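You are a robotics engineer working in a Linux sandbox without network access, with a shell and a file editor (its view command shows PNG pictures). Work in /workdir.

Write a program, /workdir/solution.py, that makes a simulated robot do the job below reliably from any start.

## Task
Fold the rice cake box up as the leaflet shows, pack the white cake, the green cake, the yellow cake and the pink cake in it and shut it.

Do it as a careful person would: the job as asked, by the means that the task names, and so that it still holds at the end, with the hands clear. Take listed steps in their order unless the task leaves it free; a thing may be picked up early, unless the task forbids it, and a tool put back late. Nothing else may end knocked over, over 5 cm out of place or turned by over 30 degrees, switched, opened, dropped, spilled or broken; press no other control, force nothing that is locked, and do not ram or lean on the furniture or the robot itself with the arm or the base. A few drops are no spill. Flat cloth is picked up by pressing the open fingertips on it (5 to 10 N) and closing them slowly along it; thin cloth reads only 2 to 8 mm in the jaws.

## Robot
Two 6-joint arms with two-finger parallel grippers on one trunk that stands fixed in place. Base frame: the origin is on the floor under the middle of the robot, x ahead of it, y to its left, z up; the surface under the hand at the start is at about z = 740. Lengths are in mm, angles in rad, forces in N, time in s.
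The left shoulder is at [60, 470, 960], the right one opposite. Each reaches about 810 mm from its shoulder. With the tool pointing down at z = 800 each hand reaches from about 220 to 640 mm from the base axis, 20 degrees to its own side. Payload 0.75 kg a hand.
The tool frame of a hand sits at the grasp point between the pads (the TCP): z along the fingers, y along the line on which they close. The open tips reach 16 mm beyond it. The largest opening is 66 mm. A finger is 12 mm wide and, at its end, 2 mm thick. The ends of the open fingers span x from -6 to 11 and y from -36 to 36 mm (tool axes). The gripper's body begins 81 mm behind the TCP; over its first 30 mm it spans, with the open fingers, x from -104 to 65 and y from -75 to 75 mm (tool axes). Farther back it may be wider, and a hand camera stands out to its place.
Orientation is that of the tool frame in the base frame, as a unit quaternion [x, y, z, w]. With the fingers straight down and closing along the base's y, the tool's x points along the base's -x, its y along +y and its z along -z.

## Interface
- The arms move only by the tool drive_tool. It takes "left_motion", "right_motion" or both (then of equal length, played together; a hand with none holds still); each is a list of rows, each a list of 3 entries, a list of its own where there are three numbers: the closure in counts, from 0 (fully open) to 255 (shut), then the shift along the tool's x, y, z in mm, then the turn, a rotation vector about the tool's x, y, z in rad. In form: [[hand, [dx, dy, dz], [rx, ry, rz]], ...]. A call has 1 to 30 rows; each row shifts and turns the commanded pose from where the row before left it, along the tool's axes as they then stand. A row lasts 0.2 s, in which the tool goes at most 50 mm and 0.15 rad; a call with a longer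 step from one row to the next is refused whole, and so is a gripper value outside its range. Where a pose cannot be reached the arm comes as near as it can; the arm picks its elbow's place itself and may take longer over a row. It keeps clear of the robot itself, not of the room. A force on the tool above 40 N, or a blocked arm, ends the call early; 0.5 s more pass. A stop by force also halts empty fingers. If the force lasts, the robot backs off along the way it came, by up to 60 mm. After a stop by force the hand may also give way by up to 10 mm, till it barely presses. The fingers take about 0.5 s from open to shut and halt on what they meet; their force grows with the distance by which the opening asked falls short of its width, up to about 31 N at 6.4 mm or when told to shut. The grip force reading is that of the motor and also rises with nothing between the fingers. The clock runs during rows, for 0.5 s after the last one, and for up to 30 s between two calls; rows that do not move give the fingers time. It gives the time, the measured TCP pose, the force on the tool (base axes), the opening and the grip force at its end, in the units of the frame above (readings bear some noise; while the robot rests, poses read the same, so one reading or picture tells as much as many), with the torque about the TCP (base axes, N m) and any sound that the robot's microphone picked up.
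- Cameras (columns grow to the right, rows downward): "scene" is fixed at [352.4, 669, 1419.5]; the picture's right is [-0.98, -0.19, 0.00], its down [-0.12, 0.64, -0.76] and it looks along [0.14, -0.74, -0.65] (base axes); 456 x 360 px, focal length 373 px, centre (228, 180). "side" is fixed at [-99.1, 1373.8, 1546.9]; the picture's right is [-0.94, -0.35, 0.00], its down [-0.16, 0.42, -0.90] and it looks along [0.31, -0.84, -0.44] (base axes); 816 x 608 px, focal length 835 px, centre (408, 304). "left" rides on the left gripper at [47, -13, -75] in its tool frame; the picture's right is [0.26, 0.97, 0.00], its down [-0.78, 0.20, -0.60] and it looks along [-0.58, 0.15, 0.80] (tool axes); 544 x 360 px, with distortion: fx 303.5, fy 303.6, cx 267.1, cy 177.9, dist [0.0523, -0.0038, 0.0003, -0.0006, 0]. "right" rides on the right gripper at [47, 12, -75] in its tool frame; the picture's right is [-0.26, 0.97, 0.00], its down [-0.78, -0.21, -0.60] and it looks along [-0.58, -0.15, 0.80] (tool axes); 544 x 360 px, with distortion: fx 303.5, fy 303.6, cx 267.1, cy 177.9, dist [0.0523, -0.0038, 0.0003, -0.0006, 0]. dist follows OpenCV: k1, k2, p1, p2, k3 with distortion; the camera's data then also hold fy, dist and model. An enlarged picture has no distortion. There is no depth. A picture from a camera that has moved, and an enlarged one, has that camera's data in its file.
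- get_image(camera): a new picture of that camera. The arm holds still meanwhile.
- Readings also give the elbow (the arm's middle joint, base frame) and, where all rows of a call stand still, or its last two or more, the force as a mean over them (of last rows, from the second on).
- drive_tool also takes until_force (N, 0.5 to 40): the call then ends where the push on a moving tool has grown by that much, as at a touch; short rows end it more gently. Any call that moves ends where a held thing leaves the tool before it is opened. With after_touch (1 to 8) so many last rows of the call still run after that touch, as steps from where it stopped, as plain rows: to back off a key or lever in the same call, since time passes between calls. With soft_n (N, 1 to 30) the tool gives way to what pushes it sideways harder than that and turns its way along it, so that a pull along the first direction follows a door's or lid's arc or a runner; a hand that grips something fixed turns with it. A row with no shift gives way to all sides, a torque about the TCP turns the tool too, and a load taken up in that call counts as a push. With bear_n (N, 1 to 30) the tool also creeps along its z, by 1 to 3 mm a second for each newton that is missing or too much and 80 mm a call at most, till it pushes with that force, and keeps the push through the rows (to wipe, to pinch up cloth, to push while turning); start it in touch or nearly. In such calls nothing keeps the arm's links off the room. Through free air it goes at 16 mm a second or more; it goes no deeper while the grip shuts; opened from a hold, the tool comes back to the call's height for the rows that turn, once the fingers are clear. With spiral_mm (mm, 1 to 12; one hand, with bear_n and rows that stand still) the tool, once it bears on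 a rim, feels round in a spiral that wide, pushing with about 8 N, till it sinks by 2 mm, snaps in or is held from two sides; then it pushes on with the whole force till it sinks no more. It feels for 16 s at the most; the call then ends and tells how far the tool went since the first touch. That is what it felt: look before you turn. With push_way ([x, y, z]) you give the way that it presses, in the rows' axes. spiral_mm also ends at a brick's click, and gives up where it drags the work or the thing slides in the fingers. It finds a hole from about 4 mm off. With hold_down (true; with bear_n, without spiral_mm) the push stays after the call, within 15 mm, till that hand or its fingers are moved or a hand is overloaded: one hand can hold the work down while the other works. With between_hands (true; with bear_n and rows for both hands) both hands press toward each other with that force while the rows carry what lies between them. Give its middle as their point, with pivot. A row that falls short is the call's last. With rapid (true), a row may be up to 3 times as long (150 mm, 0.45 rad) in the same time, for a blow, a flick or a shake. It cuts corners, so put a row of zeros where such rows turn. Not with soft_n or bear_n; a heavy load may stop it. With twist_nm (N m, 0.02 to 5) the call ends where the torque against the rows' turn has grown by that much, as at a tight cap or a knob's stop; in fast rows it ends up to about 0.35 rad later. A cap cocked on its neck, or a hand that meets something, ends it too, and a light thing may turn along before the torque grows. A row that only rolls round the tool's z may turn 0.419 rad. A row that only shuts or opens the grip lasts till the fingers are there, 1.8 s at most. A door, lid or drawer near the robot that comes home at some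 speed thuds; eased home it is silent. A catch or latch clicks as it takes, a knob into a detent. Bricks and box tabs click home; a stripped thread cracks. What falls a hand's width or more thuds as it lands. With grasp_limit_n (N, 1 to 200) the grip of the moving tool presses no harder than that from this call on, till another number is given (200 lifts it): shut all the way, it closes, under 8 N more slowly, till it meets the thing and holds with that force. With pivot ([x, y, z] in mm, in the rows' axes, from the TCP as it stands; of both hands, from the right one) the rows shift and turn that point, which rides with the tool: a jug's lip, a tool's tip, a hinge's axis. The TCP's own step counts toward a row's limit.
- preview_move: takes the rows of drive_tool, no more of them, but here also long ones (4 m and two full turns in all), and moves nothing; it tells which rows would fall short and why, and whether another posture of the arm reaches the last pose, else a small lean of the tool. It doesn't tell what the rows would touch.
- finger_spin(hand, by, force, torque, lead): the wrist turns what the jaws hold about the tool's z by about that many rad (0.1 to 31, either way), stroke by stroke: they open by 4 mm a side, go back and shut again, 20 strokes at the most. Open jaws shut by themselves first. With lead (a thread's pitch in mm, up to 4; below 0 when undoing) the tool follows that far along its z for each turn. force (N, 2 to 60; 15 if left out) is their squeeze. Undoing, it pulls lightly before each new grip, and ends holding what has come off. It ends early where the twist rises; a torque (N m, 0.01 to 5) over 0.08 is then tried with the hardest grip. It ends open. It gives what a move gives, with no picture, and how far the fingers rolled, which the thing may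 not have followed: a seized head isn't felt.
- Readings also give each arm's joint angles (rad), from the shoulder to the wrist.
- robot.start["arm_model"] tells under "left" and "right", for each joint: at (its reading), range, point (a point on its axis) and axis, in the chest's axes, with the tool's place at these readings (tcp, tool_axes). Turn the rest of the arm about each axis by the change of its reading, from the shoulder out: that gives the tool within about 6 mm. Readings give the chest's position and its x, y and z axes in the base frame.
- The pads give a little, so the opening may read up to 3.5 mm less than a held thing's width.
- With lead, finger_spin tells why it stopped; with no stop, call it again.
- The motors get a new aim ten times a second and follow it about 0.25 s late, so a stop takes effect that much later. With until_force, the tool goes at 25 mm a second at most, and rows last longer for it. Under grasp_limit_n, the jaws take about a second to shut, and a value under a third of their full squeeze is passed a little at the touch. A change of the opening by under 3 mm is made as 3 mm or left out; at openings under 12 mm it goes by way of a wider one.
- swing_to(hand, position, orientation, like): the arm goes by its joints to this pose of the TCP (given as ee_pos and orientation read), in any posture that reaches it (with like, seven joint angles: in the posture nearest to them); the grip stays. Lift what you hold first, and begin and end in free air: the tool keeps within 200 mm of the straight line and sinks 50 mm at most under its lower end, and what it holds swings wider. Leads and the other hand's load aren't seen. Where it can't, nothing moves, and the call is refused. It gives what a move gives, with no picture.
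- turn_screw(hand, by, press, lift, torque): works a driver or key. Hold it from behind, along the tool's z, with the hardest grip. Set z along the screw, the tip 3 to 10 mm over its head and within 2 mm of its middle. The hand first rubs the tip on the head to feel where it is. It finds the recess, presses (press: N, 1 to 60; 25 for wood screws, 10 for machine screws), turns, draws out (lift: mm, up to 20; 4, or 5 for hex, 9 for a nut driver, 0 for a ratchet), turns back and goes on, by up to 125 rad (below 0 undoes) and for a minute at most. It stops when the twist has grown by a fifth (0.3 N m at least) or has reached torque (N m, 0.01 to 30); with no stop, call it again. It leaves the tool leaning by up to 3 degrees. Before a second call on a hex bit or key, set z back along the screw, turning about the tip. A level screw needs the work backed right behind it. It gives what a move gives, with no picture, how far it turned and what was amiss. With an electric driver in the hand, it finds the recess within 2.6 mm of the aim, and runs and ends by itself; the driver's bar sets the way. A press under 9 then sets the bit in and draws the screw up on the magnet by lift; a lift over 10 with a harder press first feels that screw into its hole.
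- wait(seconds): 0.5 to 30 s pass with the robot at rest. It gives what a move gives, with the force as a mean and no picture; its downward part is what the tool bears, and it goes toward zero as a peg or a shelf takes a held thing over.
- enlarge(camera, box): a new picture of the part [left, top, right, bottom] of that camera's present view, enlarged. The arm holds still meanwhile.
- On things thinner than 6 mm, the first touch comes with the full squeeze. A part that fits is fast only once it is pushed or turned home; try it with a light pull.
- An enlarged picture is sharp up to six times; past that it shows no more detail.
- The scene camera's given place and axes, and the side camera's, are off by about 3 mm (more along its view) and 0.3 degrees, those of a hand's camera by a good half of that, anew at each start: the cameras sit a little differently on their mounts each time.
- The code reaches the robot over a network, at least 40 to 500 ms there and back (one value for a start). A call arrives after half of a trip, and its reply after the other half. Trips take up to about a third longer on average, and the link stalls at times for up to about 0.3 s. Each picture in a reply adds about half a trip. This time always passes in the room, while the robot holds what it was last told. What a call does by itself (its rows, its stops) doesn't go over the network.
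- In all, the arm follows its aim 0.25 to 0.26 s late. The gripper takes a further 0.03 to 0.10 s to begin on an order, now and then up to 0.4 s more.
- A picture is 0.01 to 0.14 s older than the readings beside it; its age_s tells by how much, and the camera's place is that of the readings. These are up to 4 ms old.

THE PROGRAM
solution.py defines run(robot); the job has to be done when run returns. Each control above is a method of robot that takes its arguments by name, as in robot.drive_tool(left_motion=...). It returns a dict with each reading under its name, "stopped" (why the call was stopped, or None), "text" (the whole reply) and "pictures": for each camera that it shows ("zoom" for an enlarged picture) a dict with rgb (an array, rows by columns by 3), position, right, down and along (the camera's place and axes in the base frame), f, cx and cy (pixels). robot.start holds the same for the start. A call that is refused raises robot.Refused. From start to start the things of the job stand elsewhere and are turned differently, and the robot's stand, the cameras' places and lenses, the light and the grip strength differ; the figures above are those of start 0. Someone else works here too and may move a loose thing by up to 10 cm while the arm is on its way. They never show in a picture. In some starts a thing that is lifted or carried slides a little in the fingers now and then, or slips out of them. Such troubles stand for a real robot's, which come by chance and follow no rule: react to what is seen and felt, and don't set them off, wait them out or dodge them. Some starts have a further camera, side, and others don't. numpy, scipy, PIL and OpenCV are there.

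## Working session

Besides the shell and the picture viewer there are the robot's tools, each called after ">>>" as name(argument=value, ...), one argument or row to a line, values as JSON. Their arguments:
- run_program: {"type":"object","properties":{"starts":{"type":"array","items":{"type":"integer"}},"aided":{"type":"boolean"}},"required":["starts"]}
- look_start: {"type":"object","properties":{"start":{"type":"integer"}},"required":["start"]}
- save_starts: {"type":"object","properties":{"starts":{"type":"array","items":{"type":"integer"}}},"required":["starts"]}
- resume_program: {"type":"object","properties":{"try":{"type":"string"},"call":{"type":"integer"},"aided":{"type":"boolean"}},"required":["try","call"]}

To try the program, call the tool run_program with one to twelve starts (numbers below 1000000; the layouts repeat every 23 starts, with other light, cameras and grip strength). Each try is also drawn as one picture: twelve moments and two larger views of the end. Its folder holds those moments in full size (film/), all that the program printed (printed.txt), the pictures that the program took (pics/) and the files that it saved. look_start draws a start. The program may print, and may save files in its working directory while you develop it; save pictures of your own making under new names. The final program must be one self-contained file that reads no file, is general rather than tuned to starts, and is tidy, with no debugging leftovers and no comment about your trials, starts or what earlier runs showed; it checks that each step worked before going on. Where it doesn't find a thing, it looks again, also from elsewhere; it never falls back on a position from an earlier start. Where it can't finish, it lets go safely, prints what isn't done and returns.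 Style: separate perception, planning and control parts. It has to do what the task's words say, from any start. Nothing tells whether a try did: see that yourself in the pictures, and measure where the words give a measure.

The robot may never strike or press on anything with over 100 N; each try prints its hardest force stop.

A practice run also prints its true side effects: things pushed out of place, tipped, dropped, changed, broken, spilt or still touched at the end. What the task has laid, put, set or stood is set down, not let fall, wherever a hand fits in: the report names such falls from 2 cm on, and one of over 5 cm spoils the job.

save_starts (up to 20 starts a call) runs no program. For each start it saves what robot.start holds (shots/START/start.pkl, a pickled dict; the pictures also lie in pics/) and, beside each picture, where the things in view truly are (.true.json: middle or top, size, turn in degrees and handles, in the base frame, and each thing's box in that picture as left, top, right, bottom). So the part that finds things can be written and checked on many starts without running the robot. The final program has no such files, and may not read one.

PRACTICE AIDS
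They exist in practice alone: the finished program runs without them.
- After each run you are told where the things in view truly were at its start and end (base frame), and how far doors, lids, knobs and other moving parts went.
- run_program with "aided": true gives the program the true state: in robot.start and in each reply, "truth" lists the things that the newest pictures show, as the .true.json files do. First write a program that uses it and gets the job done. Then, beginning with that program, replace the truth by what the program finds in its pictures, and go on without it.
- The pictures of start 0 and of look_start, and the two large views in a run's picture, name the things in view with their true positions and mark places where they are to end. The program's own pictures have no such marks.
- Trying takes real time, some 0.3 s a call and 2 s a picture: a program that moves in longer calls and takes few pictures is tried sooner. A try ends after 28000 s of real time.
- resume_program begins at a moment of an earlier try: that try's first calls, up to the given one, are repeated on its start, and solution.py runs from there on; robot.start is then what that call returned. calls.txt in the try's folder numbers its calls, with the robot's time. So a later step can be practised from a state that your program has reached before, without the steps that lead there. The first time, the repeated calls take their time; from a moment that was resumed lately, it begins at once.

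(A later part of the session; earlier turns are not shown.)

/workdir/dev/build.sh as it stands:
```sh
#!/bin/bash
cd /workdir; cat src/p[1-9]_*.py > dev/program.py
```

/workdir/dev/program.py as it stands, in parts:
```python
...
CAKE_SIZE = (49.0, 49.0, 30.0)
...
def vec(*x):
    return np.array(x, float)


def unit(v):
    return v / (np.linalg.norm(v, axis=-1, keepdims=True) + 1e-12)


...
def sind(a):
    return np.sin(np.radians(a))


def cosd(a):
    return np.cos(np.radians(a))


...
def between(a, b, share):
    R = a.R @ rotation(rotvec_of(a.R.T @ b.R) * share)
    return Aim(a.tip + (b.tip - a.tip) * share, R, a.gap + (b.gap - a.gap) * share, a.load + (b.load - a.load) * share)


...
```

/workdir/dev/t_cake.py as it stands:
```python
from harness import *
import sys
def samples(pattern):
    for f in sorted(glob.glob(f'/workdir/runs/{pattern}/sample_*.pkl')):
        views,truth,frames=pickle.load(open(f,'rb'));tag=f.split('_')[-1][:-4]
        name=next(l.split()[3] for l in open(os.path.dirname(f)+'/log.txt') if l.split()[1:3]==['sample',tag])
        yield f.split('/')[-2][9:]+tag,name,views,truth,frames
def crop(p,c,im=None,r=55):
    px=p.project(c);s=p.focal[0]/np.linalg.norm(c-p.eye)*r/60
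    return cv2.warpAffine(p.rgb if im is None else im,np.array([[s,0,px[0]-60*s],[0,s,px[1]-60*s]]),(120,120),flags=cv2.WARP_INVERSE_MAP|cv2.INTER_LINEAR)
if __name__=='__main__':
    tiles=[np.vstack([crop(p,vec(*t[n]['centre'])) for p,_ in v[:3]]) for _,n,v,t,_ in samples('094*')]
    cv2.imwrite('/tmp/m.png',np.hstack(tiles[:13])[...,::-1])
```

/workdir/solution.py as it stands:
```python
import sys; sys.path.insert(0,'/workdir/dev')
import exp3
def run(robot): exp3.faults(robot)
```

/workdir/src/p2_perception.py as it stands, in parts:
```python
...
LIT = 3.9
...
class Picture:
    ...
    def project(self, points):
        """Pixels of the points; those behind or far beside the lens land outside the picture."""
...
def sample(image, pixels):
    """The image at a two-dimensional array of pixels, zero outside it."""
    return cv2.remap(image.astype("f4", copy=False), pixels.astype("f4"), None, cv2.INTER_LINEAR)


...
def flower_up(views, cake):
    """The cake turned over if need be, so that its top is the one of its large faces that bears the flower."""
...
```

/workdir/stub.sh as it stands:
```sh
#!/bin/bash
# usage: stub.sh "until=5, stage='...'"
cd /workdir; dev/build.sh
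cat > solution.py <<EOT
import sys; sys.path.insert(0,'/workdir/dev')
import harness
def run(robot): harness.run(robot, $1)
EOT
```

View /tmp/m.png

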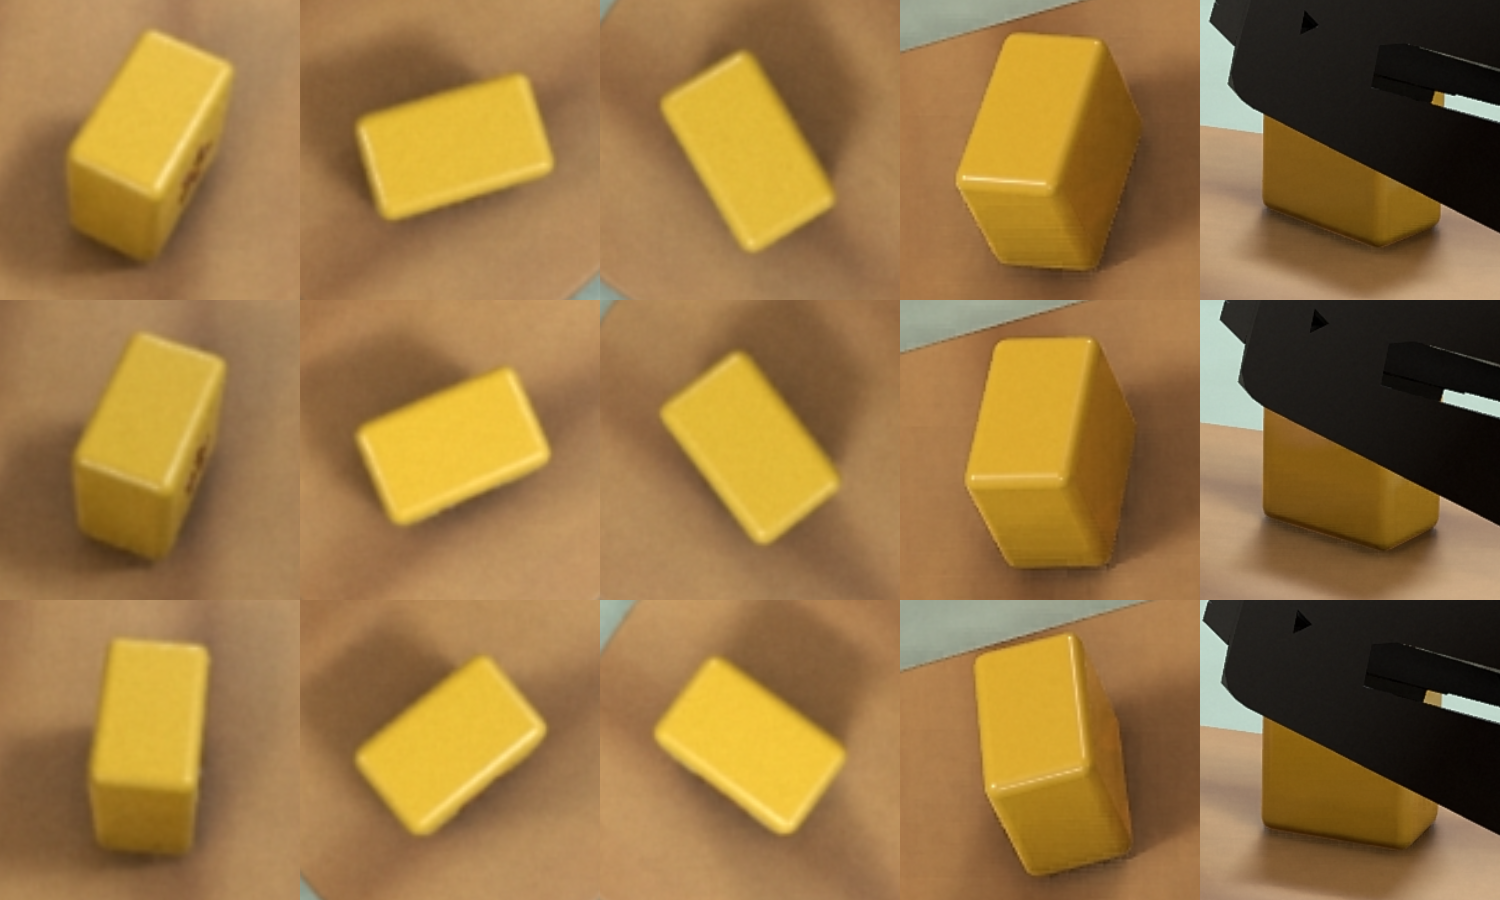

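```bash
cd /workdir; grep -n "^LIT" src/*.py; ./e.sh <<'E'
between(p2,"def flower_up(views, cake):","class Room:",'''def flower_up(views, cake):
    """The cake turned over if need be, so that its top is the one of its large faces that bears the flower."""
    def colours(picture, side, radii):
        rings = [(r * cosd(a), r * sind(a), side * CAKE_SIZE[2] / 2) for r in radii for a in range(0, 360, 10)]
        return sample(picture.colour, picture.project(rings @ cake.lean.T + cake.middle)[None])[0]

    looks = []
    for (picture, _), side in itertools.product(views, (1, -1)):
        middle, rim = colours(picture, side, (3, 5, 7, 9)), colours(picture, side, (15, 17))
        facing = side * cake.lean[:, 2] @ unit(picture.eye - cake.middle)
        if facing > 0 and np.mean(rim[:, 2] > LIT) > 0.85:
            looks.append((facing, side * np.clip(middle[:, 0].mean() - rim[:, 0].mean() - 0.06, -0.06, 0.1)))
    side = -1 if sum(facing ** 2 * vote for facing, vote in sorted(looks)[-2:]) < 0 else 1
    return cake._replace(lean=cake.lean * vec(1, side, side))


''')
E
grep -n "class Room" -B4 -A2 src/p2_perception.py; cat dev/t_exam.py; nproc
```

```text
src/p2_perception.py:7:LIT = 3.9
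edited
484-    side = -1 if sum(facing ** 2 * vote for facing, vote in sorted(looks)[-2:]) < 0 else 1
485-    return cake._replace(lean=cake.lean * vec(1, side, side))
486-
487-
488:class Room:
489-    """The obstacles on the table: whatever no picture shows to be clear, and the robot's stand."""
490-
from t_cake import *
class E(Eyes):
    def __init__(s,v): s.v=v
    def views(s,p): return s.v
import importlib.util
spec=importlib.util.spec_from_file_location('raw','/workdir/dev/program.py');raw=importlib.util.module_from_spec(spec);spec.loader.exec_module(raw)
def one(f):
    views,truth,frames,name,near=pickle.load(open(f,'rb'));t=truth[name];c=vec(*t['centre'])
    k=raw.Eyes.examine_cake(E(views),name,None,near,lambda x,y:0);far=np.linalg.norm((near-c)[:2]);tag=f"{f.split('/')[-2][9:]}:{f[-8:-4]} {name[0]} far{far:.0f}"
    if k is None: return tag+' none',far<110 and '128' not in f,0
    tilt=np.degrees(np.arccos(k.lean[2,2]));err=np.linalg.norm(k.middle-c)
    return tag+f" e{err:.0f} t{tilt:.0f}/{t['tilt']} s{k.score:.2f}",err>9 or abs(tilt-t['tilt'])>13,k.score
if __name__=='__main__':
    import multiprocessing as mp
    r=mp.Pool(2).map(one,sorted(glob.glob(f'/workdir/runs/{sys.argv[1]}/exam_*.pkl')))
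    print(len(r),'bad:','; '.join(x[0] for x in r if x[1]));print(np.sort([x[2] for x in r if not x[1] and x[2]]).round(2)[:8])
2
```

```bash
cd /workdir/dev; time python3 t_exam.py '09[567]*'
```

```text
214 bad: 101:0080 w far6 e10 t178/180 s0.68; 127:0784 w far402 e463 t126/0 s0.47; 127:0806 w far441 e444 t128/0 s0.46; 133:0740 w far31 none; 133:0788 w far30 none
[0.44 0.45 0.45 0.45 0.45 0.45 0.46 0.46]
real	4m10.822s
user	8m7.339s
sys	0m5.837s
```

```bash
cd /workdir; ./stub.sh ""; cat solution.py
```

```text
import sys; sys.path.insert(0,'/workdir/dev')
import harness
def run(robot): harness.run(robot, )
```

>>> run_program(
  starts=[137,138,139,140,141,142,143,144,146,147,148,149],
  aided=true,
)

```text
start 137: the program ran to its end; ended at 1518 s after 943 calls; force stops 3, the hardest at 40 N; side effects: none; picture: runs/098_start137/film.png
truly, at the start (base frame, mm): rice cake box middle [340.0, 199.0, 741.0], turned -74.0 degrees; white cake middle [423.0, -181.0, 767.0], turned 85.0 degrees; rice cake box inside top [341.0, 199.0, 743.0], turned -74.0 degrees; green cake middle [428.0, -85.0, 767.0], turned 93.0 degrees; yellow cake middle [327.0, -176.0, 767.0], turned 81.0 degrees; pink cake middle [332.0, -80.0, 767.0], turned 89.0 degrees; cake board middle [377.0, -130.0, 746.0], turned 87.0 degrees; rice cake box back wall middle [441.0, 229.0, 741.0], turned to -0.0 degrees (shut 90.0, open 0.0); rice cake box right side middle [371.0, 92.0, 741.0], turned to 0.0 degrees (shut 90.0, open 0.0); rice cake box right back ear middle [472.0, 122.0, 741.0], turned to 0.0 degrees (shut 90.0, open 0.0); rice cake box left side middle [308.0, 305.0, 741.0], turned to 0.0 degrees (shut 90.0, open 0.0); rice cake box front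 wall middle [238.0, 169.0, 741.0], turned to -0.0 degrees (shut 90.0, open 0.0); rice cake box left back ear middle [410.0, 335.0, 741.0], turned to 0.0 degrees (shut 90.0, open 0.0); rice cake box right front ear middle [268.0, 62.0, 741.0], turned to -0.0 degrees (shut 90.0, open 0.0); rice cake box wall top middle [211.0, 161.0, 741.0], turned to -0.0 degrees (shut 90.0, open 0.0); rice cake box lid middle [538.0, 257.0, 741.0], turned to 0.0 degrees (shut 90.0, open 0.0)
truly, at the end (base frame, mm): rice cake box middle [336.0, 152.0, 741.0], turned -35.0 degrees; white cake middle [323.0, 196.0, 758.0], turned -126.0 degrees; green cake middle [285.0, 139.0, 758.0], turned 144.0 degrees; yellow cake middle [382.0, 161.0, 758.0], turned -35.0 degrees; pink cake middle [348.0, 108.0, 758.0], turned 56.0 degrees; rice cake box left back ear middle [333.0, 250.0, 766.0], turned to 89.4 degrees (shut 90.0, open 0.0); rice cake box left lid wing middle [272.0, 201.0, 772.0], turned to 92.6 degrees (shut 90.0, open 0.0); rice cake box left side middle [265.0, 201.0, 766.0], turned to 89.5 degrees (shut 90.0, open 0.0); rice cake box back wall middle [384.0, 219.0, 766.0], turned to 87.4 degrees (shut 90.0, open 0.0); cake board middle [377.0, -130.0, 746.0], turned 87.0 degrees; rice cake box lid middle [340.0, 157.0, 791.0], turned to 92.2 degrees (shut 90.0, open 0.0); rice cake box right back ear middle [430.0, 182.0, 766.0], turned to 89.4 degrees (shut 90.0, open 0.0); rice cake box wall top middle [292.0, 87.0, 791.0], turned to 79.2 degrees (shut 90.0, open 0.0); rice cake box lid flap middle [296.0, 94.0, 771.0], turned to 87.4 degrees (shut 90.0, open 0.0); rice cake box inner wall middle [294.0, 90.0, 768.0], turned to 99.8 degrees (shut 90.0, open 0.0);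 rice cake box right lid wing middle [406.0, 108.0, 772.0], turned to 89.0 degrees (shut 90.0, open 0.0)
truly, parts that move: rice cake box back wall turns from 90 (shut) to 0 (open) degrees: -0 at the start, -7 to 90.6 on the way, 87.4 at the end; rice cake box right side turns from 90 (shut) to 0 (open) degrees: 0 at the start, 0 to 146.8 on the way, 89.5 at the end; rice cake box right back ear turns from 90 (shut) to 0 (open) degrees: 0 at the start, -27.9 to 161 on the way, 89.4 at the end; rice cake box left side turns from 90 (shut) to 0 (open) degrees: 0 at the start, -0.2 to 149.3 on the way, 89.5 at the end; rice cake box front wall turns from 90 (shut) to 0 (open) degrees: -0 at the start, -0.1 to 90.5 on the way, 89.5 at the end; rice cake box left back ear turns from 90 (shut) to 0 (open) degrees: 0 at the start, -31.7 to 159.5 on the way, 89.4 at the end; rice cake box right front ear turns from 90 (shut) to 0 (open) degrees: -0 at the start, -27.9 to 157 on the way, 89.9 at the end; rice cake box wall top turns from 90 (shut) to 0 (open) degrees: -0 at the start, -0.1 to 97.6 on the way, 79.2 at the end
END

start 138: the program ran to its end; ended at 1429 s after 768 calls; force stops 2, the hardest at 40 N; side effects: none; picture: runs/098_start138/film.png
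truly, at the start (base frame, mm): rice cake box middle [314.0, 114.0, 741.0], turned -113.0 degrees; white cake middle [425.0, -285.0, 767.0], turned 56.0 degrees; rice cake box inside top [315.0, 113.0, 743.0], turned -113.0 degrees; green cake middle [476.0, -204.0, 767.0], turned 64.0 degrees; yellow cake middle [344.0, -234.0, 767.0], turned 52.0 degrees; pink cake middle [395.0, -153.0, 767.0], turned 60.0 degrees; rice cake box back wall middle [412.0, 72.0, 741.0], turned to -0.0 degrees (shut 90.0, open 0.0); rice cake box right back ear middle [367.0, -30.0, 741.0], turned to 0.0 degrees (shut 90.0, open 0.0); rice cake box right side middle [270.0, 12.0, 741.0], turned to 0.0 degrees (shut 90.0, open 0.0); rice cake box lid middle [504.0, 32.0, 741.0], turned to 0.0 degrees (shut 90.0, open 0.0); rice cake box left back ear middle [455.0, 174.0, 741.0], turned to 0.0 degrees (shut 90.0, open 0.0); rice cake box left side middle [357.0, 216.0, 741.0], turned to 0.0 degrees (shut 90.0, open 0.0); rice cake box front wall middle [216.0, 156.0, 741.0], turned to -0.0 degrees (shut 90.0, open 0.0); rice cake box right lid wing middle [468.0, -62.0, 741.0], turned to 0.0 degrees (shut 90.0, open 0.0); rice cake box right front ear middle [171.0, 54.0, 741.0], turned to -0.0 degrees (shut 90.0, open 0.0); rice cake box wall top middle [190.0, 166.0, 741.0], turned to -0.0 degrees (shut 90.0, open 0.0)
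truly, at the end (base frame, mm): rice cake box middle [368.0, 67.0, 741.0], turned -31.0 degrees; white cake middle [357.0, 117.0, 758.0], turned -31.0 degrees; rice cake box inside top [369.0, 69.0, 743.0], turned -31.0 degrees; green cake middle [323.0, 61.0, 758.0], turned 150.0 degrees; yellow cake middle [416.0, 83.0, 758.0], turned -30.0 degrees; pink cake middle [382.0, 27.0, 758.0], turned 150.0 degrees; cake board middle [410.0, -219.0, 746.0], turned 58.0 degrees; rice cake box wall top middle [327.0, 0.0, 791.0], turned to 80.9 degrees (shut 90.0, open 0.0); rice cake box front wall middle [326.0, -3.0, 766.0], turned to 89.5 degrees (shut 90.0, open 0.0); rice cake box lid flap middle [332.0, 7.0, 772.0], turned to 87.4 degrees (shut 90.0, open 0.0); rice cake box inner wall middle [329.0, 4.0, 767.0], turned to 98.2 degrees (shut 90.0, open 0.0); rice cake box left back ear middle [358.0, 165.0, 766.0], turned to 89.4 degrees (shut 90.0, open 0.0); rice cake box left front ear middle [278.0, 30.0, 766.0], turned to 89.6 degrees (shut 90.0, open 0.0); rice cake box left lid wing middle [301.0, 112.0, 772.0], turned to 95.0 degrees (shut 90.0, open 0.0); rice cake box left side middle [294.0, 112.0, 766.0], turned to 89.5 degrees (shut 90.0, open 0.0); rice cake box back wall middle [411.0, 138.0, 766.0], turned to 87.4 degrees (shut 90.0, open 0.0)
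truly, parts that move: rice cake box back wall turns from 90 (shut) to 0 (open) degrees: -0 at the start, -3.7 to 90.5 on the way, 87.4 at the end; rice cake box right back ear turns from 90 (shut) to 0 (open) degrees: 0 at the start, -22.8 to 162 on the way, 89.8 at the end; rice cake box right side turns from 90 (shut) to 0 (open) degrees: 0 at the start, -0.1 to 146.2 on the way, 89.5 at the end; rice cake box lid turns from 90 (shut) to 0 (open) degrees: 0 at the start, -1.9 to 92.8 on the way, 92.2 at the end; rice cake box left back ear turns from 90 (shut) to 0 (open) degrees: 0 at the start, -35.9 to 159.1 on the way, 89.4 at the end; rice cake box left side turns from 90 (shut) to 0 (open) degrees: 0 at the start, -0.2 to 150.3 on the way, 89.5 at the end; rice cake box front wall turns from 90 (shut) to 0 (open) degrees: -0 at the start, -0.1 to 90.5 on the way, 89.5 at the end; rice cake box right lid wing turns from 90 (shut) to 0 (open) degrees: 0 at the start, 0 to 158 on the way, 88 at the end
END

start 139: the program ran to its end; ended at 1380 s after 759 calls; force stops 1, the hardest at 40 N; side effects: none; picture: runs/098_start139/film.png
truly, at the start (base frame, mm): rice cake box middle [379.0, 185.0, 741.0], turned -81.0 degrees; white cake middle [490.0, -224.0, 767.0], turned 96.0 degrees; rice cake box inside top [380.0, 185.0, 743.0], turned -81.0 degrees; green cake middle [477.0, -129.0, 767.0], turned 104.0 degrees; yellow cake middle [395.0, -237.0, 767.0], turned 92.0 degrees; pink cake middle [381.0, -142.0, 767.0], turned 100.0 degrees; cake board middle [436.0, -183.0, 746.0], turned 98.0 degrees; rice cake box right front ear middle [290.0, 59.0, 741.0], turned to -0.0 degrees (shut 90.0, open 0.0); rice cake box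 right side middle [396.0, 75.0, 741.0], turned to 0.0 degrees (shut 90.0, open 0.0); rice cake box front wall middle [274.0, 169.0, 741.0], turned to -0.0 degrees (shut 90.0, open 0.0); rice cake box wall top middle [246.0, 164.0, 741.0], turned to -0.0 degrees (shut 90.0, open 0.0); rice cake box inner wall middle [219.0, 160.0, 741.0], turned to -0.0 degrees (shut 90.0, open 0.0); rice cake box right back ear middle [500.0, 92.0, 741.0], turned to 0.0 degrees (shut 90.0, open 0.0); rice cake box back wall middle [484.0, 202.0, 741.0], turned to -0.0 degrees (shut 90.0, open 0.0); rice cake box left front ear middle [255.0, 278.0, 741.0], turned to -0.0 degrees (shut 90.0, open 0.0); rice cake box left side middle [362.0, 295.0, 741.0], turned to 0.0 degrees (shut 90.0, open 0.0)
truly, at the end (base frame, mm): rice cake box middle [329.0, 85.0, 741.0], turned -27.0 degrees; white cake middle [317.0, 136.0, 758.0], turned 63.0 degrees; rice cake box inside top [330.0, 87.0, 743.0], turned -27.0 degrees; green cake middle [286.0, 75.0, 758.0], turned 153.0 degrees; yellow cake middle [374.0, 103.0, 758.0], turned -117.0 degrees; pink cake middle [347.0, 45.0, 758.0], turned 154.0 degrees; rice cake box left back ear middle [311.0, 182.0, 766.0], turned to 89.4 degrees (shut 90.0, open 0.0); cake board middle [436.0, -183.0, 746.0], turned 98.0 degrees; rice cake box wall top middle [294.0, 15.0, 791.0], turned to 79.7 degrees (shut 90.0, open 0.0); rice cake box right front ear middle [346.0, -10.0, 766.0], turned to 89.6 degrees (shut 90.0, open 0.0); rice cake box front wall middle [293.0, 12.0, 766.0], turned to 89.5 degrees (shut 90.0, open 0.0); rice cake box back wall middle [366.0, 159.0, 766.0], turned to 87.3 degrees (shut 90.0, open 0.0); rice cake box lid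 flap middle [298.0, 23.0, 773.0], turned to 87.8 degrees (shut 90.0, open 0.0); rice cake box inner wall middle [296.0, 19.0, 768.0], turned to 99.4 degrees (shut 90.0, open 0.0); rice cake box left lid wing middle [259.0, 125.0, 773.0], turned to 93.2 degrees (shut 90.0, open 0.0); rice cake box left side middle [252.0, 124.0, 766.0], turned to 89.5 degrees (shut 90.0, open 0.0)
truly, parts that move: rice cake box right front ear turns from 90 (shut) to 0 (open) degrees: -0 at the start, -19.6 to 152 on the way, 89.6 at the end; rice cake box right side turns from 90 (shut) to 0 (open) degrees: 0 at the start, 0 to 143.3 on the way, 89.5 at the end; rice cake box front wall turns from 90 (shut) to 0 (open) degrees: -0 at the start, -0.1 to 91.3 on the way, 89.5 at the end; rice cake box wall top turns from 90 (shut) to 0 (open) degrees: -0 at the start, -0 to 96.8 on the way, 79.7 at the end; rice cake box inner wall turns from 90 (shut) to 0 (open) degrees: -0 at the start, -0 to 107.6 on the way, 99.4 at the end; rice cake box right back ear turns from 90 (shut) to 0 (open) degrees: 0 at the start, -21.2 to 159.6 on the way, 89.8 at the end; rice cake box back wall turns from 90 (shut) to 0 (open) degrees: -0 at the start, -8.4 to 90.5 on the way, 87.3 at the end; rice cake box left front ear turns from 90 (shut) to 0 (open) degrees: -0 at the start, -11.7 to 156.2 on the way, 89.6 at the end
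END

start 140: the program ran to its end; ended at 1409 s after 840 calls; force stops 0; side effects: none; picture: runs/098_start140/film.png
truly, at the start (base frame, mm): rice cake box middle [321.0, 239.0, 741.0], turned -89.0 degrees; white cake middle [445.0, -125.0, 767.0], turned 112.0 degrees; rice cake box inside top [323.0, 239.0, 743.0], turned -89.0 degrees; green cake middle [406.0, -37.0, 767.0], turned 120.0 degrees; yellow cake middle [357.0, -164.0, 767.0], turned 108.0 degrees; pink cake middle [318.0, -76.0, 767.0], turned 116.0 degrees; rice cake box right side middle [324.0, 127.0, 741.0], turned to 0.0 degrees (shut 90.0, open 0.0); cake board middle [381.0, -100.0, 746.0], turned 114.0 degrees; rice cake box right front ear middle [216.0, 125.0, 741.0], turned to -0.0 degrees (shut 90.0, open 0.0); rice cake box right back ear middle [429.0, 130.0, 741.0], turned to 0.0 degrees (shut 90.0, open 0.0); rice cake box front wall middle [215.0, 236.0, 741.0], turned to -0.0 degrees (shut 90.0, open 0.0); rice cake box back wall middle [427.0, 241.0, 741.0], turned to -0.0 degrees (shut 90.0, open 0.0); rice cake box wall top middle [187.0, 235.0, 741.0], turned to -0.0 degrees (shut 90.0, open 0.0); rice cake box inner wall middle [159.0, 235.0, 741.0], turned to 0.0 degrees (shut 90.0, open 0.0); rice cake box left side middle [318.0, 350.0, 741.0], turned to 0.0 degrees (shut 90.0, open 0.0); rice cake box right lid wing middle [534.0, 143.0, 741.0], turned to 0.0 degrees (shut 90.0, open 0.0)
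truly, at the end (base frame, mm): rice cake box middle [327.0, 157.0, 741.0], turned -41.0 degrees; white cake middle [326.0, 206.0, 758.0], turned 139.0 degrees; rice cake box inside top [328.0, 158.0, 743.0], turned -41.0 degrees; green cake middle [283.0, 163.0, 758.0], turned 139.0 degrees; yellow cake middle [377.0, 159.0, 758.0], turned -131.0 degrees; pink cake middle [336.0, 114.0, 758.0], turned 139.0 degrees; rice cake box left back ear middle [334.0, 255.0, 766.0], turned to 89.4 degrees (shut 90.0, open 0.0); rice cake box left lid wing middle [268.0, 213.0, 771.0], turned to 91.3 degrees (shut 90.0, open 0.0); rice cake box left side middle [262.0, 213.0, 766.0], turned to 89.9 degrees (shut 90.0, open 0.0); rice cake box back wall middle [381.0, 219.0, 766.0], turned to 87.4 degrees (shut 90.0, open 0.0); rice cake box lid middle [332.0, 162.0, 790.0], turned to 92.9 degrees (shut 90.0, open 0.0); cake board middle [381.0, -100.0, 746.0], turned 114.0 degrees; rice cake box right back ear middle [423.0, 177.0, 766.0], turned to 89.4 degrees (shut 90.0, open 0.0); rice cake box left front ear middle [233.0, 135.0, 766.0], turned to 89.6 degrees (shut 90.0, open 0.0); rice cake box wall top middle [276.0, 97.0, 791.0], turned to 79.8 degrees (shut 90.0, open 0.0); rice cake box lid flap middle [281.0, 103.0, 769.0], turned to 86.8 degrees (shut 90.0, open 0.0)
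truly, parts that move: rice cake box right side turns from 90 (shut) to 0 (open) degrees: 0 at the start, -0.1 to 147.2 on the way, 89.5 at the end; rice cake box right front ear turns from 90 (shut) to 0 (open) degrees: -0 at the start, -28.6 to 158.6 on the way, 89.6 at the end; rice cake box right back ear turns from 90 (shut) to 0 (open) degrees: 0 at the start, -31.1 to 163.7 on the way, 89.4 at the end; rice cake box front wall turns from 90 (shut) to 0 (open) degrees: -0 at the start, -0.1 to 90.5 on the way, 89.5 at the end; rice cake box back wall turns from 90 (shut) to 0 (open) degrees: -0 at the start, -10 to 90.5 on the way, 87.4 at the end; rice cake box wall top turns from 90 (shut) to 0 (open) degrees: -0 at the start, -0 to 97.4 on the way, 79.8 at the end; rice cake box inner wall turns from 90 (shut) to 0 (open) degrees: 0 at the start, -0.1 to 108.9 on the way, 99.2 at the end; rice cake box left side turns from 90 (shut) to 0 (open) degrees: 0 at the start, -0.2 to 145.5 on the way, 89.9 at the end
END

start 141: the program ran to its end; ended at 1659 s after 903 calls; force stops 1, the hardest at 40 N; side effects: none; picture: runs/098_start141/film.png
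truly, at the start (base frame, mm): rice cake box middle [291.0, 102.0, 741.0], turned -108.0 degrees; white cake middle [434.0, -360.0, 767.0], turned 62.0 degrees; rice cake box inside top [292.0, 101.0, 743.0], turned -108.0 degrees; green cake middle [476.0, -274.0, 767.0], turned 70.0 degrees; yellow cake middle [348.0, -318.0, 767.0], turned 58.0 degrees; pink cake middle [390.0, -232.0, 767.0], turned 66.0 degrees; rice cake box right side middle [256.0, -4.0, 741.0], turned to 0.0 degrees (shut 90.0, open 0.0); rice cake box right back ear middle [356.0, -36.0, 741.0], turned to 0.0 degrees (shut 90.0, open 0.0); rice cake box back wall middle [392.0, 69.0, 741.0], turned to -0.0 degrees (shut 90.0, open 0.0); rice cake box right front ear middle [154.0, 30.0, 741.0], turned to -0.0 degrees (shut 90.0, open 0.0); rice cake box right lid wing middle [459.0, -60.0, 741.0], turned to 0.0 degrees (shut 90.0, open 0.0); rice cake box front wall middle [190.0, 135.0, 741.0], turned to -0.0 degrees (shut 90.0, open 0.0); cake board middle [412.0, -296.0, 746.0], turned 64.0 degrees; rice cake box wall top middle [163.0, 144.0, 741.0], turned to -0.0 degrees (shut 90.0, open 0.0); rice cake box lid middle [487.0, 37.0, 741.0], turned to 0.0 degrees (shut 90.0, open 0.0); rice cake box inner wall middle [137.0, 153.0, 741.0], turned to -0.0 degrees (shut 90.0, open 0.0)
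truly, at the end (base frame, mm): rice cake box middle [348.0, -19.0, 741.0], turned -29.0 degrees; white cake middle [338.0, 30.0, 758.0], turned -120.0 degrees; green cake middle [304.0, -29.0, 758.0], turned 151.0 degrees; yellow cake middle [396.0, -5.0, 758.0], turned -29.0 degrees; pink cake middle [362.0, -64.0, 758.0], turned 152.0 degrees; rice cake box wall top middle [309.0, -87.0, 791.0], turned to 79.7 degrees (shut 90.0, open 0.0); rice cake box lid flap middle [313.0, -80.0, 773.0], turned to 87.9 degrees (shut 90.0, open 0.0); rice cake box front wall middle [307.0, -90.0, 766.0], turned to 89.5 degrees (shut 90.0, open 0.0); rice cake box inner wall middle [311.0, -84.0, 768.0], turned to 99.3 degrees (shut 90.0, open 0.0); rice cake box lid middle [351.0, -13.0, 792.0], turned to 91.6 degrees (shut 90.0, open 0.0); cake board middle [413.0, -298.0, 746.0], turned 64.0 degrees; rice cake box right lid wing middle [420.0, -55.0, 773.0], turned to 94.2 degrees (shut 90.0, open 0.0); rice cake box right side middle [423.0, -61.0, 766.0], turned to 89.5 degrees (shut 90.0, open 0.0); rice cake box left lid wing middle [279.0, 24.0, 773.0], turned to 93.7 degrees (shut 90.0, open 0.0); rice cake box left side middle [272.0, 24.0, 766.0], turned to 89.5 degrees (shut 90.0, open 0.0); rice cake box right back ear middle [438.0, 21.0, 766.0], turned to 89.4 degrees (shut 90.0, open 0.0)
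truly, parts that move: rice cake box right side turns from 90 (shut) to 0 (open) degrees: 0 at the start, -0.3 to 148.9 on the way, 89.5 at the end; rice cake box right back ear turns from 90 (shut) to 0 (open) degrees: 0 at the start, -29.8 to 156.1 on the way, 89.4 at the end; rice cake box back wall turns from 90 (shut) to 0 (open) degrees: -0 at the start, -8.5 to 90.6 on the way, 87.4 at the end; rice cake box right front ear turns from 90 (shut) to 0 (open) degrees: -0 at the start, -29.3 to 151.4 on the way, 89.6 at the end; rice cake box right lid wing turns from 90 (shut) to 0 (open) degrees: 0 at the start, 0 to 170.8 on the way, 94.2 at the end; rice cake box front wall turns from 90 (shut) to 0 (open) degrees: -0 at the start, -0.2 to 90.5 on the way, 89.5 at the end; rice cake box wall top turns from 90 (shut) to 0 (open) degrees: -0 at the start, -0 to 97.4 on the way, 79.7 at the end; rice cake box lid turns from 90 (shut) to 0 (open) degrees: 0 at the start, -1.8 to 92.6 on the way, 91.6 at the end
END

start 142: the program ran to its end; ended at 1382 s after 786 calls; force stops 5, the hardest at 40 N; side effects: none; picture: runs/098_start142/film.png
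truly, at the start (base frame, mm): rice cake box middle [440.0, 220.0, 741.0], turned -33.0 degrees; white cake middle [457.0, -176.0, 767.0], turned 87.0 degrees; rice cake box inside top [441.0, 222.0, 743.0], turned -33.0 degrees; green cake middle [458.0, -80.0, 767.0], turned 95.0 degrees; yellow cake middle [361.0, -175.0, 767.0], turned 83.0 degrees; pink cake middle [362.0, -79.0, 767.0], turned 91.0 degrees; cake board middle [410.0, -128.0, 746.0], turned 89.0 degrees; rice cake box wall top middle [367.0, 108.0, 741.0], turned to -0.0 degrees (shut 90.0, open 0.0); rice cake box front wall middle [382.0, 131.0, 741.0], turned to -0.0 degrees (shut 90.0, open 0.0); rice cake box inner wall middle [352.0, 85.0, 741.0], turned to -0.0 degrees (shut 90.0, open 0.0); rice cake box left front ear middle [288.0, 191.0, 741.0], turned to -0.0 degrees (shut 90.0, open 0.0); rice cake box left side middle [347.0, 281.0, 741.0], turned to 0.0 degrees (shut 90.0, open 0.0); rice cake box right front ear middle [475.0, 70.0, 741.0], turned to -0.0 degrees (shut 90.0, open 0.0); rice cake box right side middle [533.0, 160.0, 741.0], turned to 0.0 degrees (shut 90.0, open 0.0); rice cake box back wall middle [498.0, 310.0, 741.0], turned to -0.0 degrees (shut 90.0, open 0.0); rice cake box left back ear middle [405.0, 369.0, 741.0], turned to 0.0 degrees (shut 90.0, open 0.0)
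truly, at the end (base frame, mm): rice cake box middle [313.0, 113.0, 741.0], turned -23.0 degrees; white cake middle [296.0, 163.0, 758.0], turned 66.0 degrees; rice cake box inside top [314.0, 115.0, 743.0], turned -23.0 degrees; green cake middle [270.0, 102.0, 758.0], turned 157.0 degrees; yellow cake middle [360.0, 138.0, 758.0], turned -22.0 degrees; pink cake middle [332.0, 74.0, 758.0], turned 67.0 degrees; rice cake box left back ear middle [289.0, 208.0, 766.0], turned to 89.4 degrees (shut 90.0, open 0.0); cake board middle [410.0, -128.0, 746.0], turned 89.0 degrees; rice cake box back wall middle [346.0, 189.0, 766.0], turned to 87.4 degrees (shut 90.0, open 0.0); rice cake box left lid wing middle [240.0, 148.0, 773.0], turned to 92.8 degrees (shut 90.0, open 0.0); rice cake box wall top middle [283.0, 41.0, 791.0], turned to 80.2 degrees (shut 90.0, open 0.0); rice cake box lid middle [316.0, 120.0, 792.0], turned to 91.8 degrees (shut 90.0, open 0.0); rice cake box left side middle [233.0, 147.0, 766.0], turned to 89.5 degrees (shut 90.0, open 0.0); rice cake box right front ear middle [336.0, 18.0, 766.0], turned to 89.6 degrees (shut 90.0, open 0.0); rice cake box right back ear middle [398.0, 162.0, 766.0], turned to 89.4 degrees (shut 90.0, open 0.0); rice cake box front wall middle [282.0, 38.0, 766.0], turned to 89.5 degrees (shut 90.0, open 0.0)
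truly, parts that move: rice cake box wall top turns from 90 (shut) to 0 (open) degrees: -0 at the start, -0 to 98 on the way, 80.2 at the end; rice cake box front wall turns from 90 (shut) to 0 (open) degrees: -0 at the start, -0.1 to 90.5 on the way, 89.5 at the end; rice cake box inner wall turns from 90 (shut) to 0 (open) degrees: -0 at the start, -0.1 to 108.7 on the way, 98.8 at the end; rice cake box left front ear turns from 90 (shut) to 0 (open) degrees: -0 at the start, -22.4 to 157.8 on the way, 89.6 at the end; rice cake box left side turns from 90 (shut) to 0 (open) degrees: 0 at the start, -0.3 to 146.3 on the way, 89.5 at the end; rice cake box right front ear turns from 90 (shut) to 0 (open) degrees: -0 at the start, -25.6 to 154.1 on the way, 89.6 at the end; rice cake box right side turns from 90 (shut) to 0 (open) degrees: 0 at the start, 0 to 147.7 on the way, 89.5 at the end; rice cake box back wall turns from 90 (shut) to 0 (open) degrees: -0 at the start, -7.5 to 90.5 on the way, 87.4 at the end
END

start 143: the program ran to its end; ended at 1558 s after 826 calls; force stops 0; side effects: none; picture: runs/098_start143/film.png
truly, at the start (base frame, mm): rice cake box middle [356.0, 286.0, 741.0], turned -67.0 degrees; white cake middle [457.0, -85.0, 767.0], turned -157.0 degrees; rice cake box inside top [358.0, 287.0, 743.0], turned -67.0 degrees; green cake middle [369.0, -125.0, 767.0], turned -149.0 degrees; yellow cake middle [497.0, -173.0, 767.0], turned -161.0 degrees; pink cake middle [409.0, -212.0, 767.0], turned -153.0 degrees; rice cake box right front ear middle [300.0, 142.0, 741.0], turned to -0.0 degrees (shut 90.0, open 0.0); rice cake box right side middle [399.0, 184.0, 741.0], turned to 0.0 degrees (shut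 90.0, open 0.0); rice cake box front wall middle [258.0, 245.0, 741.0], turned to -0.0 degrees (shut 90.0, open 0.0); rice cake box wall top middle [232.0, 234.0, 741.0], turned to -0.0 degrees (shut 90.0, open 0.0); rice cake box inner wall middle [207.0, 224.0, 741.0], turned to 0.0 degrees (shut 90.0, open 0.0); cake board middle [433.0, -149.0, 746.0], turned -155.0 degrees; rice cake box right back ear middle [497.0, 225.0, 741.0], turned to 0.0 degrees (shut 90.0, open 0.0); rice cake box back wall middle [454.0, 328.0, 741.0], turned to -0.0 degrees (shut 90.0, open 0.0); rice cake box left front ear middle [214.0, 347.0, 741.0], turned to -0.0 degrees (shut 90.0, open 0.0); rice cake box left side middle [313.0, 389.0, 741.0], turned to 0.0 degrees (shut 90.0, open 0.0)
truly, at the end (base frame, mm): rice cake box middle [321.0, 100.0, 741.0], turned -27.0 degrees; white cake middle [308.0, 147.0, 758.0], turned -116.0 degrees; green cake middle [275.0, 92.0, 758.0], turned 153.0 degrees; yellow cake middle [371.0, 121.0, 758.0], turned -27.0 degrees; rice cake box left back ear middle [305.0, 197.0, 766.0], turned to 89.4 degrees (shut 90.0, open 0.0); cake board middle [433.0, -149.0, 746.0], turned -155.0 degrees; rice cake box back wall middle [359.0, 173.0, 766.0], turned to 87.4 degrees (shut 90.0, open 0.0); rice cake box wall top middle [285.0, 30.0, 791.0], turned to 79.5 degrees (shut 90.0, open 0.0); rice cake box left lid wing middle [252.0, 140.0, 772.0], turned to 96.8 degrees (shut 90.0, open 0.0); rice cake box left side middle [244.0, 140.0, 766.0], turned to 89.5 degrees (shut 90.0, open 0.0); rice cake box front wall middle [284.0, 27.0, 766.0], turned to 89.5 degrees (shut 90.0, open 0.0); rice cake box lid middle [325.0, 106.0, 791.0],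 turned to 92.4 degrees (shut 90.0, open 0.0); rice cake box inner wall middle [287.0, 33.0, 768.0], turned to 99.5 degrees (shut 90.0, open 0.0); rice cake box lid flap middle [289.0, 37.0, 771.0], turned to 87.3 degrees (shut 90.0, open 0.0); rice cake box right lid wing middle [395.0, 66.0, 772.0], turned to 93.4 degrees (shut 90.0, open 0.0); rice cake box right side middle [398.0, 60.0, 766.0], turned to 89.5 degrees (shut 90.0, open 0.0)
truly, parts that move: rice cake box right front ear turns from 90 (shut) to 0 (open) degrees: -0 at the start, -27.6 to 160.5 on the way, 89.6 at the end; rice cake box right side turns from 90 (shut) to 0 (open) degrees: 0 at the start, 0 to 148.1 on the way, 89.5 at the end; rice cake box front wall turns from 90 (shut) to 0 (open) degrees: -0 at the start, -0.1 to 90.5 on the way, 89.5 at the end; rice cake box wall top turns from 90 (shut) to 0 (open) degrees: -0 at the start, -0 to 97.9 on the way, 79.5 at the end; rice cake box inner wall turns from 90 (shut) to 0 (open) degrees: 0 at the start, -0.1 to 109 on the way, 99.5 at the end; rice cake box right back ear turns from 90 (shut) to 0 (open) degrees: 0 at the start, -28 to 162.2 on the way, 89.4 at the end; rice cake box back wall turns from 90 (shut) to 0 (open) degrees: -0 at the start, -8.1 to 90.6 on the way, 87.4 at the end; rice cake box left front ear turns from 90 (shut) to 0 (open) degrees: -0 at the start, -27.9 to 158.5 on the way, 89.6 at the end
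END

start 144: the program ran to its end; ended at 1633 s after 883 calls; force stops 0; side effects: none; picture: runs/098_start144/film.png
truly, at the start (base frame, mm): rice cake box middle [338.0, 238.0, 741.0], turned -94.0 degrees; white cake middle [473.0, -109.0, 767.0], turned 137.0 degrees; rice cake box inside top [340.0, 238.0, 743.0], turned -94.0 degrees; green cake middle [400.0, -46.0, 767.0], turned 145.0 degrees; yellow cake middle [410.0, -182.0, 767.0], turned 133.0 degrees; pink cake middle [338.0, -119.0, 767.0], turned 141.0 degrees; rice cake box right side middle [330.0, 127.0, 741.0], turned to 0.0 degrees (shut 90.0, open 0.0); rice cake box right front ear middle [223.0, 135.0, 741.0], turned to -0.0 degrees (shut 90.0, open 0.0); rice cake box right back ear middle [435.0, 120.0, 741.0], turned to 0.0 degrees (shut 90.0, open 0.0); rice cake box front wall middle [232.0, 245.0, 741.0], turned to -0.0 degrees (shut 90.0, open 0.0); rice cake box back wall middle [444.0, 230.0, 741.0], turned to -0.0 degrees (shut 90.0, open 0.0); rice cake box wall top middle [204.0, 247.0, 741.0], turned to -0.0 degrees (shut 90.0, open 0.0); rice cake box inner wall middle [177.0, 249.0, 741.0], turned to 0.0 degrees (shut 90.0, open 0.0); rice cake box left side middle [346.0, 349.0, 741.0], turned to 0.0 degrees (shut 90.0, open 0.0); cake board middle [405.0, -114.0, 746.0], turned 139.0 degrees; rice cake box right lid wing middle [541.0, 122.0, 741.0], turned to 0.0 degrees (shut 90.0, open 0.0)
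truly, at the end (base frame, mm): rice cake box middle [319.0, 145.0, 741.0], turned -37.0 degrees; white cake middle [310.0, 193.0, 758.0], turned 143.0 degrees; green cake middle [274.0, 145.0, 758.0], turned 143.0 degrees; yellow cake middle [370.0, 155.0, 758.0], turned 52.0 degrees; pink cake middle [330.0, 103.0, 758.0], turned -127.0 degrees; rice cake box left back ear middle [320.0, 243.0, 766.0], turned to 89.4 degrees (shut 90.0, open 0.0); rice cake box left lid wing middle [257.0, 197.0, 772.0], turned to 92.4 degrees (shut 90.0, open 0.0); rice cake box back wall middle [369.0, 210.0, 766.0], turned to 87.4 degrees (shut 90.0, open 0.0); rice cake box left side middle [250.0, 197.0, 766.0], turned to 89.5 degrees (shut 90.0, open 0.0); cake board middle [406.0, -117.0, 746.0], turned 139.0 degrees; rice cake box lid middle [324.0, 150.0, 791.0], turned to 92.0 degrees (shut 90.0, open 0.0); rice cake box right back ear middle [414.0, 171.0, 766.0], turned to 89.4 degrees (shut 90.0, open 0.0); rice cake box wall top middle [272.0, 82.0, 791.0], turned to 81.4 degrees (shut 90.0, open 0.0); rice cake box lid flap middle [277.0, 89.0, 772.0], turned to 87.5 degrees (shut 90.0, open 0.0); rice cake box front wall middle [270.0, 79.0, 766.0], turned to 89.5 degrees (shut 90.0, open 0.0); rice cake box right lid wing middle [386.0, 98.0, 772.0], turned to 92.1 degrees (shut 90.0, open 0.0)
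truly, parts that move: rice cake box right side turns from 90 (shut) to 0 (open) degrees: 0 at the start, 0 to 148.7 on the way, 89.5 at the end; rice cake box right front ear turns from 90 (shut) to 0 (open) degrees: -0 at the start, -28.2 to 154 on the way, 89.6 at the end; rice cake box right back ear turns from 90 (shut) to 0 (open) degrees: 0 at the start, -29.1 to 160.7 on the way, 89.4 at the end; rice cake box front wall turns from 90 (shut) to 0 (open) degrees: -0 at the start, -0.1 to 90.5 on the way, 89.5 at the end; rice cake box back wall turns from 90 (shut) to 0 (open) degrees: -0 at the start, -9.3 to 90.8 on the way, 87.4 at the end; rice cake box wall top turns from 90 (shut) to 0 (open) degrees: -0 at the start, -0 to 97.8 on the way, 81.4 at the end; rice cake box inner wall turns from 90 (shut) to 0 (open) degrees: 0 at the start, 0 to 105.6 on the way, 97.6 at the end; rice cake box left side turns from 90 (shut) to 0 (open) degrees: 0 at the start, -0.2 to 147 on the way, 89.5 at the end
END

start 146: the program ran to its end; ended at 1383 s after 740 calls; force stops 0; side effects: none; picture: runs/098_start146/film.png
truly, at the start (base frame, mm): rice cake box middle [327.0, 133.0, 741.0], turned -112.0 degrees; white cake middle [409.0, -184.0, 767.0], turned 163.0 degrees; rice cake box inside top [328.0, 132.0, 743.0], turned -112.0 degrees; green cake middle [316.0, -160.0, 767.0], turned 171.0 degrees; yellow cake middle [385.0, -277.0, 767.0], turned 159.0 degrees; pink cake middle [292.0, -253.0, 767.0], turned 167.0 degrees; cake board middle [351.0, -219.0, 746.0], turned 165.0 degrees; rice cake box right side middle [285.0, 30.0, 741.0], turned to 0.0 degrees (shut 90.0, open 0.0); rice cake box back wall middle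 [425.0, 93.0, 741.0], turned to -0.0 degrees (shut 90.0, open 0.0); rice cake box right back ear middle [383.0, -10.0, 741.0], turned to 0.0 degrees (shut 90.0, open 0.0); rice cake box front wall middle [228.0, 173.0, 741.0], turned to -0.0 degrees (shut 90.0, open 0.0); rice cake box right front ear middle [185.0, 71.0, 741.0], turned to -0.0 degrees (shut 90.0, open 0.0); rice cake box left side middle [369.0, 236.0, 741.0], turned to 0.0 degrees (shut 90.0, open 0.0); rice cake box left back ear middle [467.0, 196.0, 741.0], turned to 0.0 degrees (shut 90.0, open 0.0); rice cake box lid middle [519.0, 55.0, 741.0], turned to 0.0 degrees (shut 90.0, open 0.0); rice cake box wall top middle [203.0, 183.0, 741.0], turned to -0.0 degrees (shut 90.0, open 0.0)
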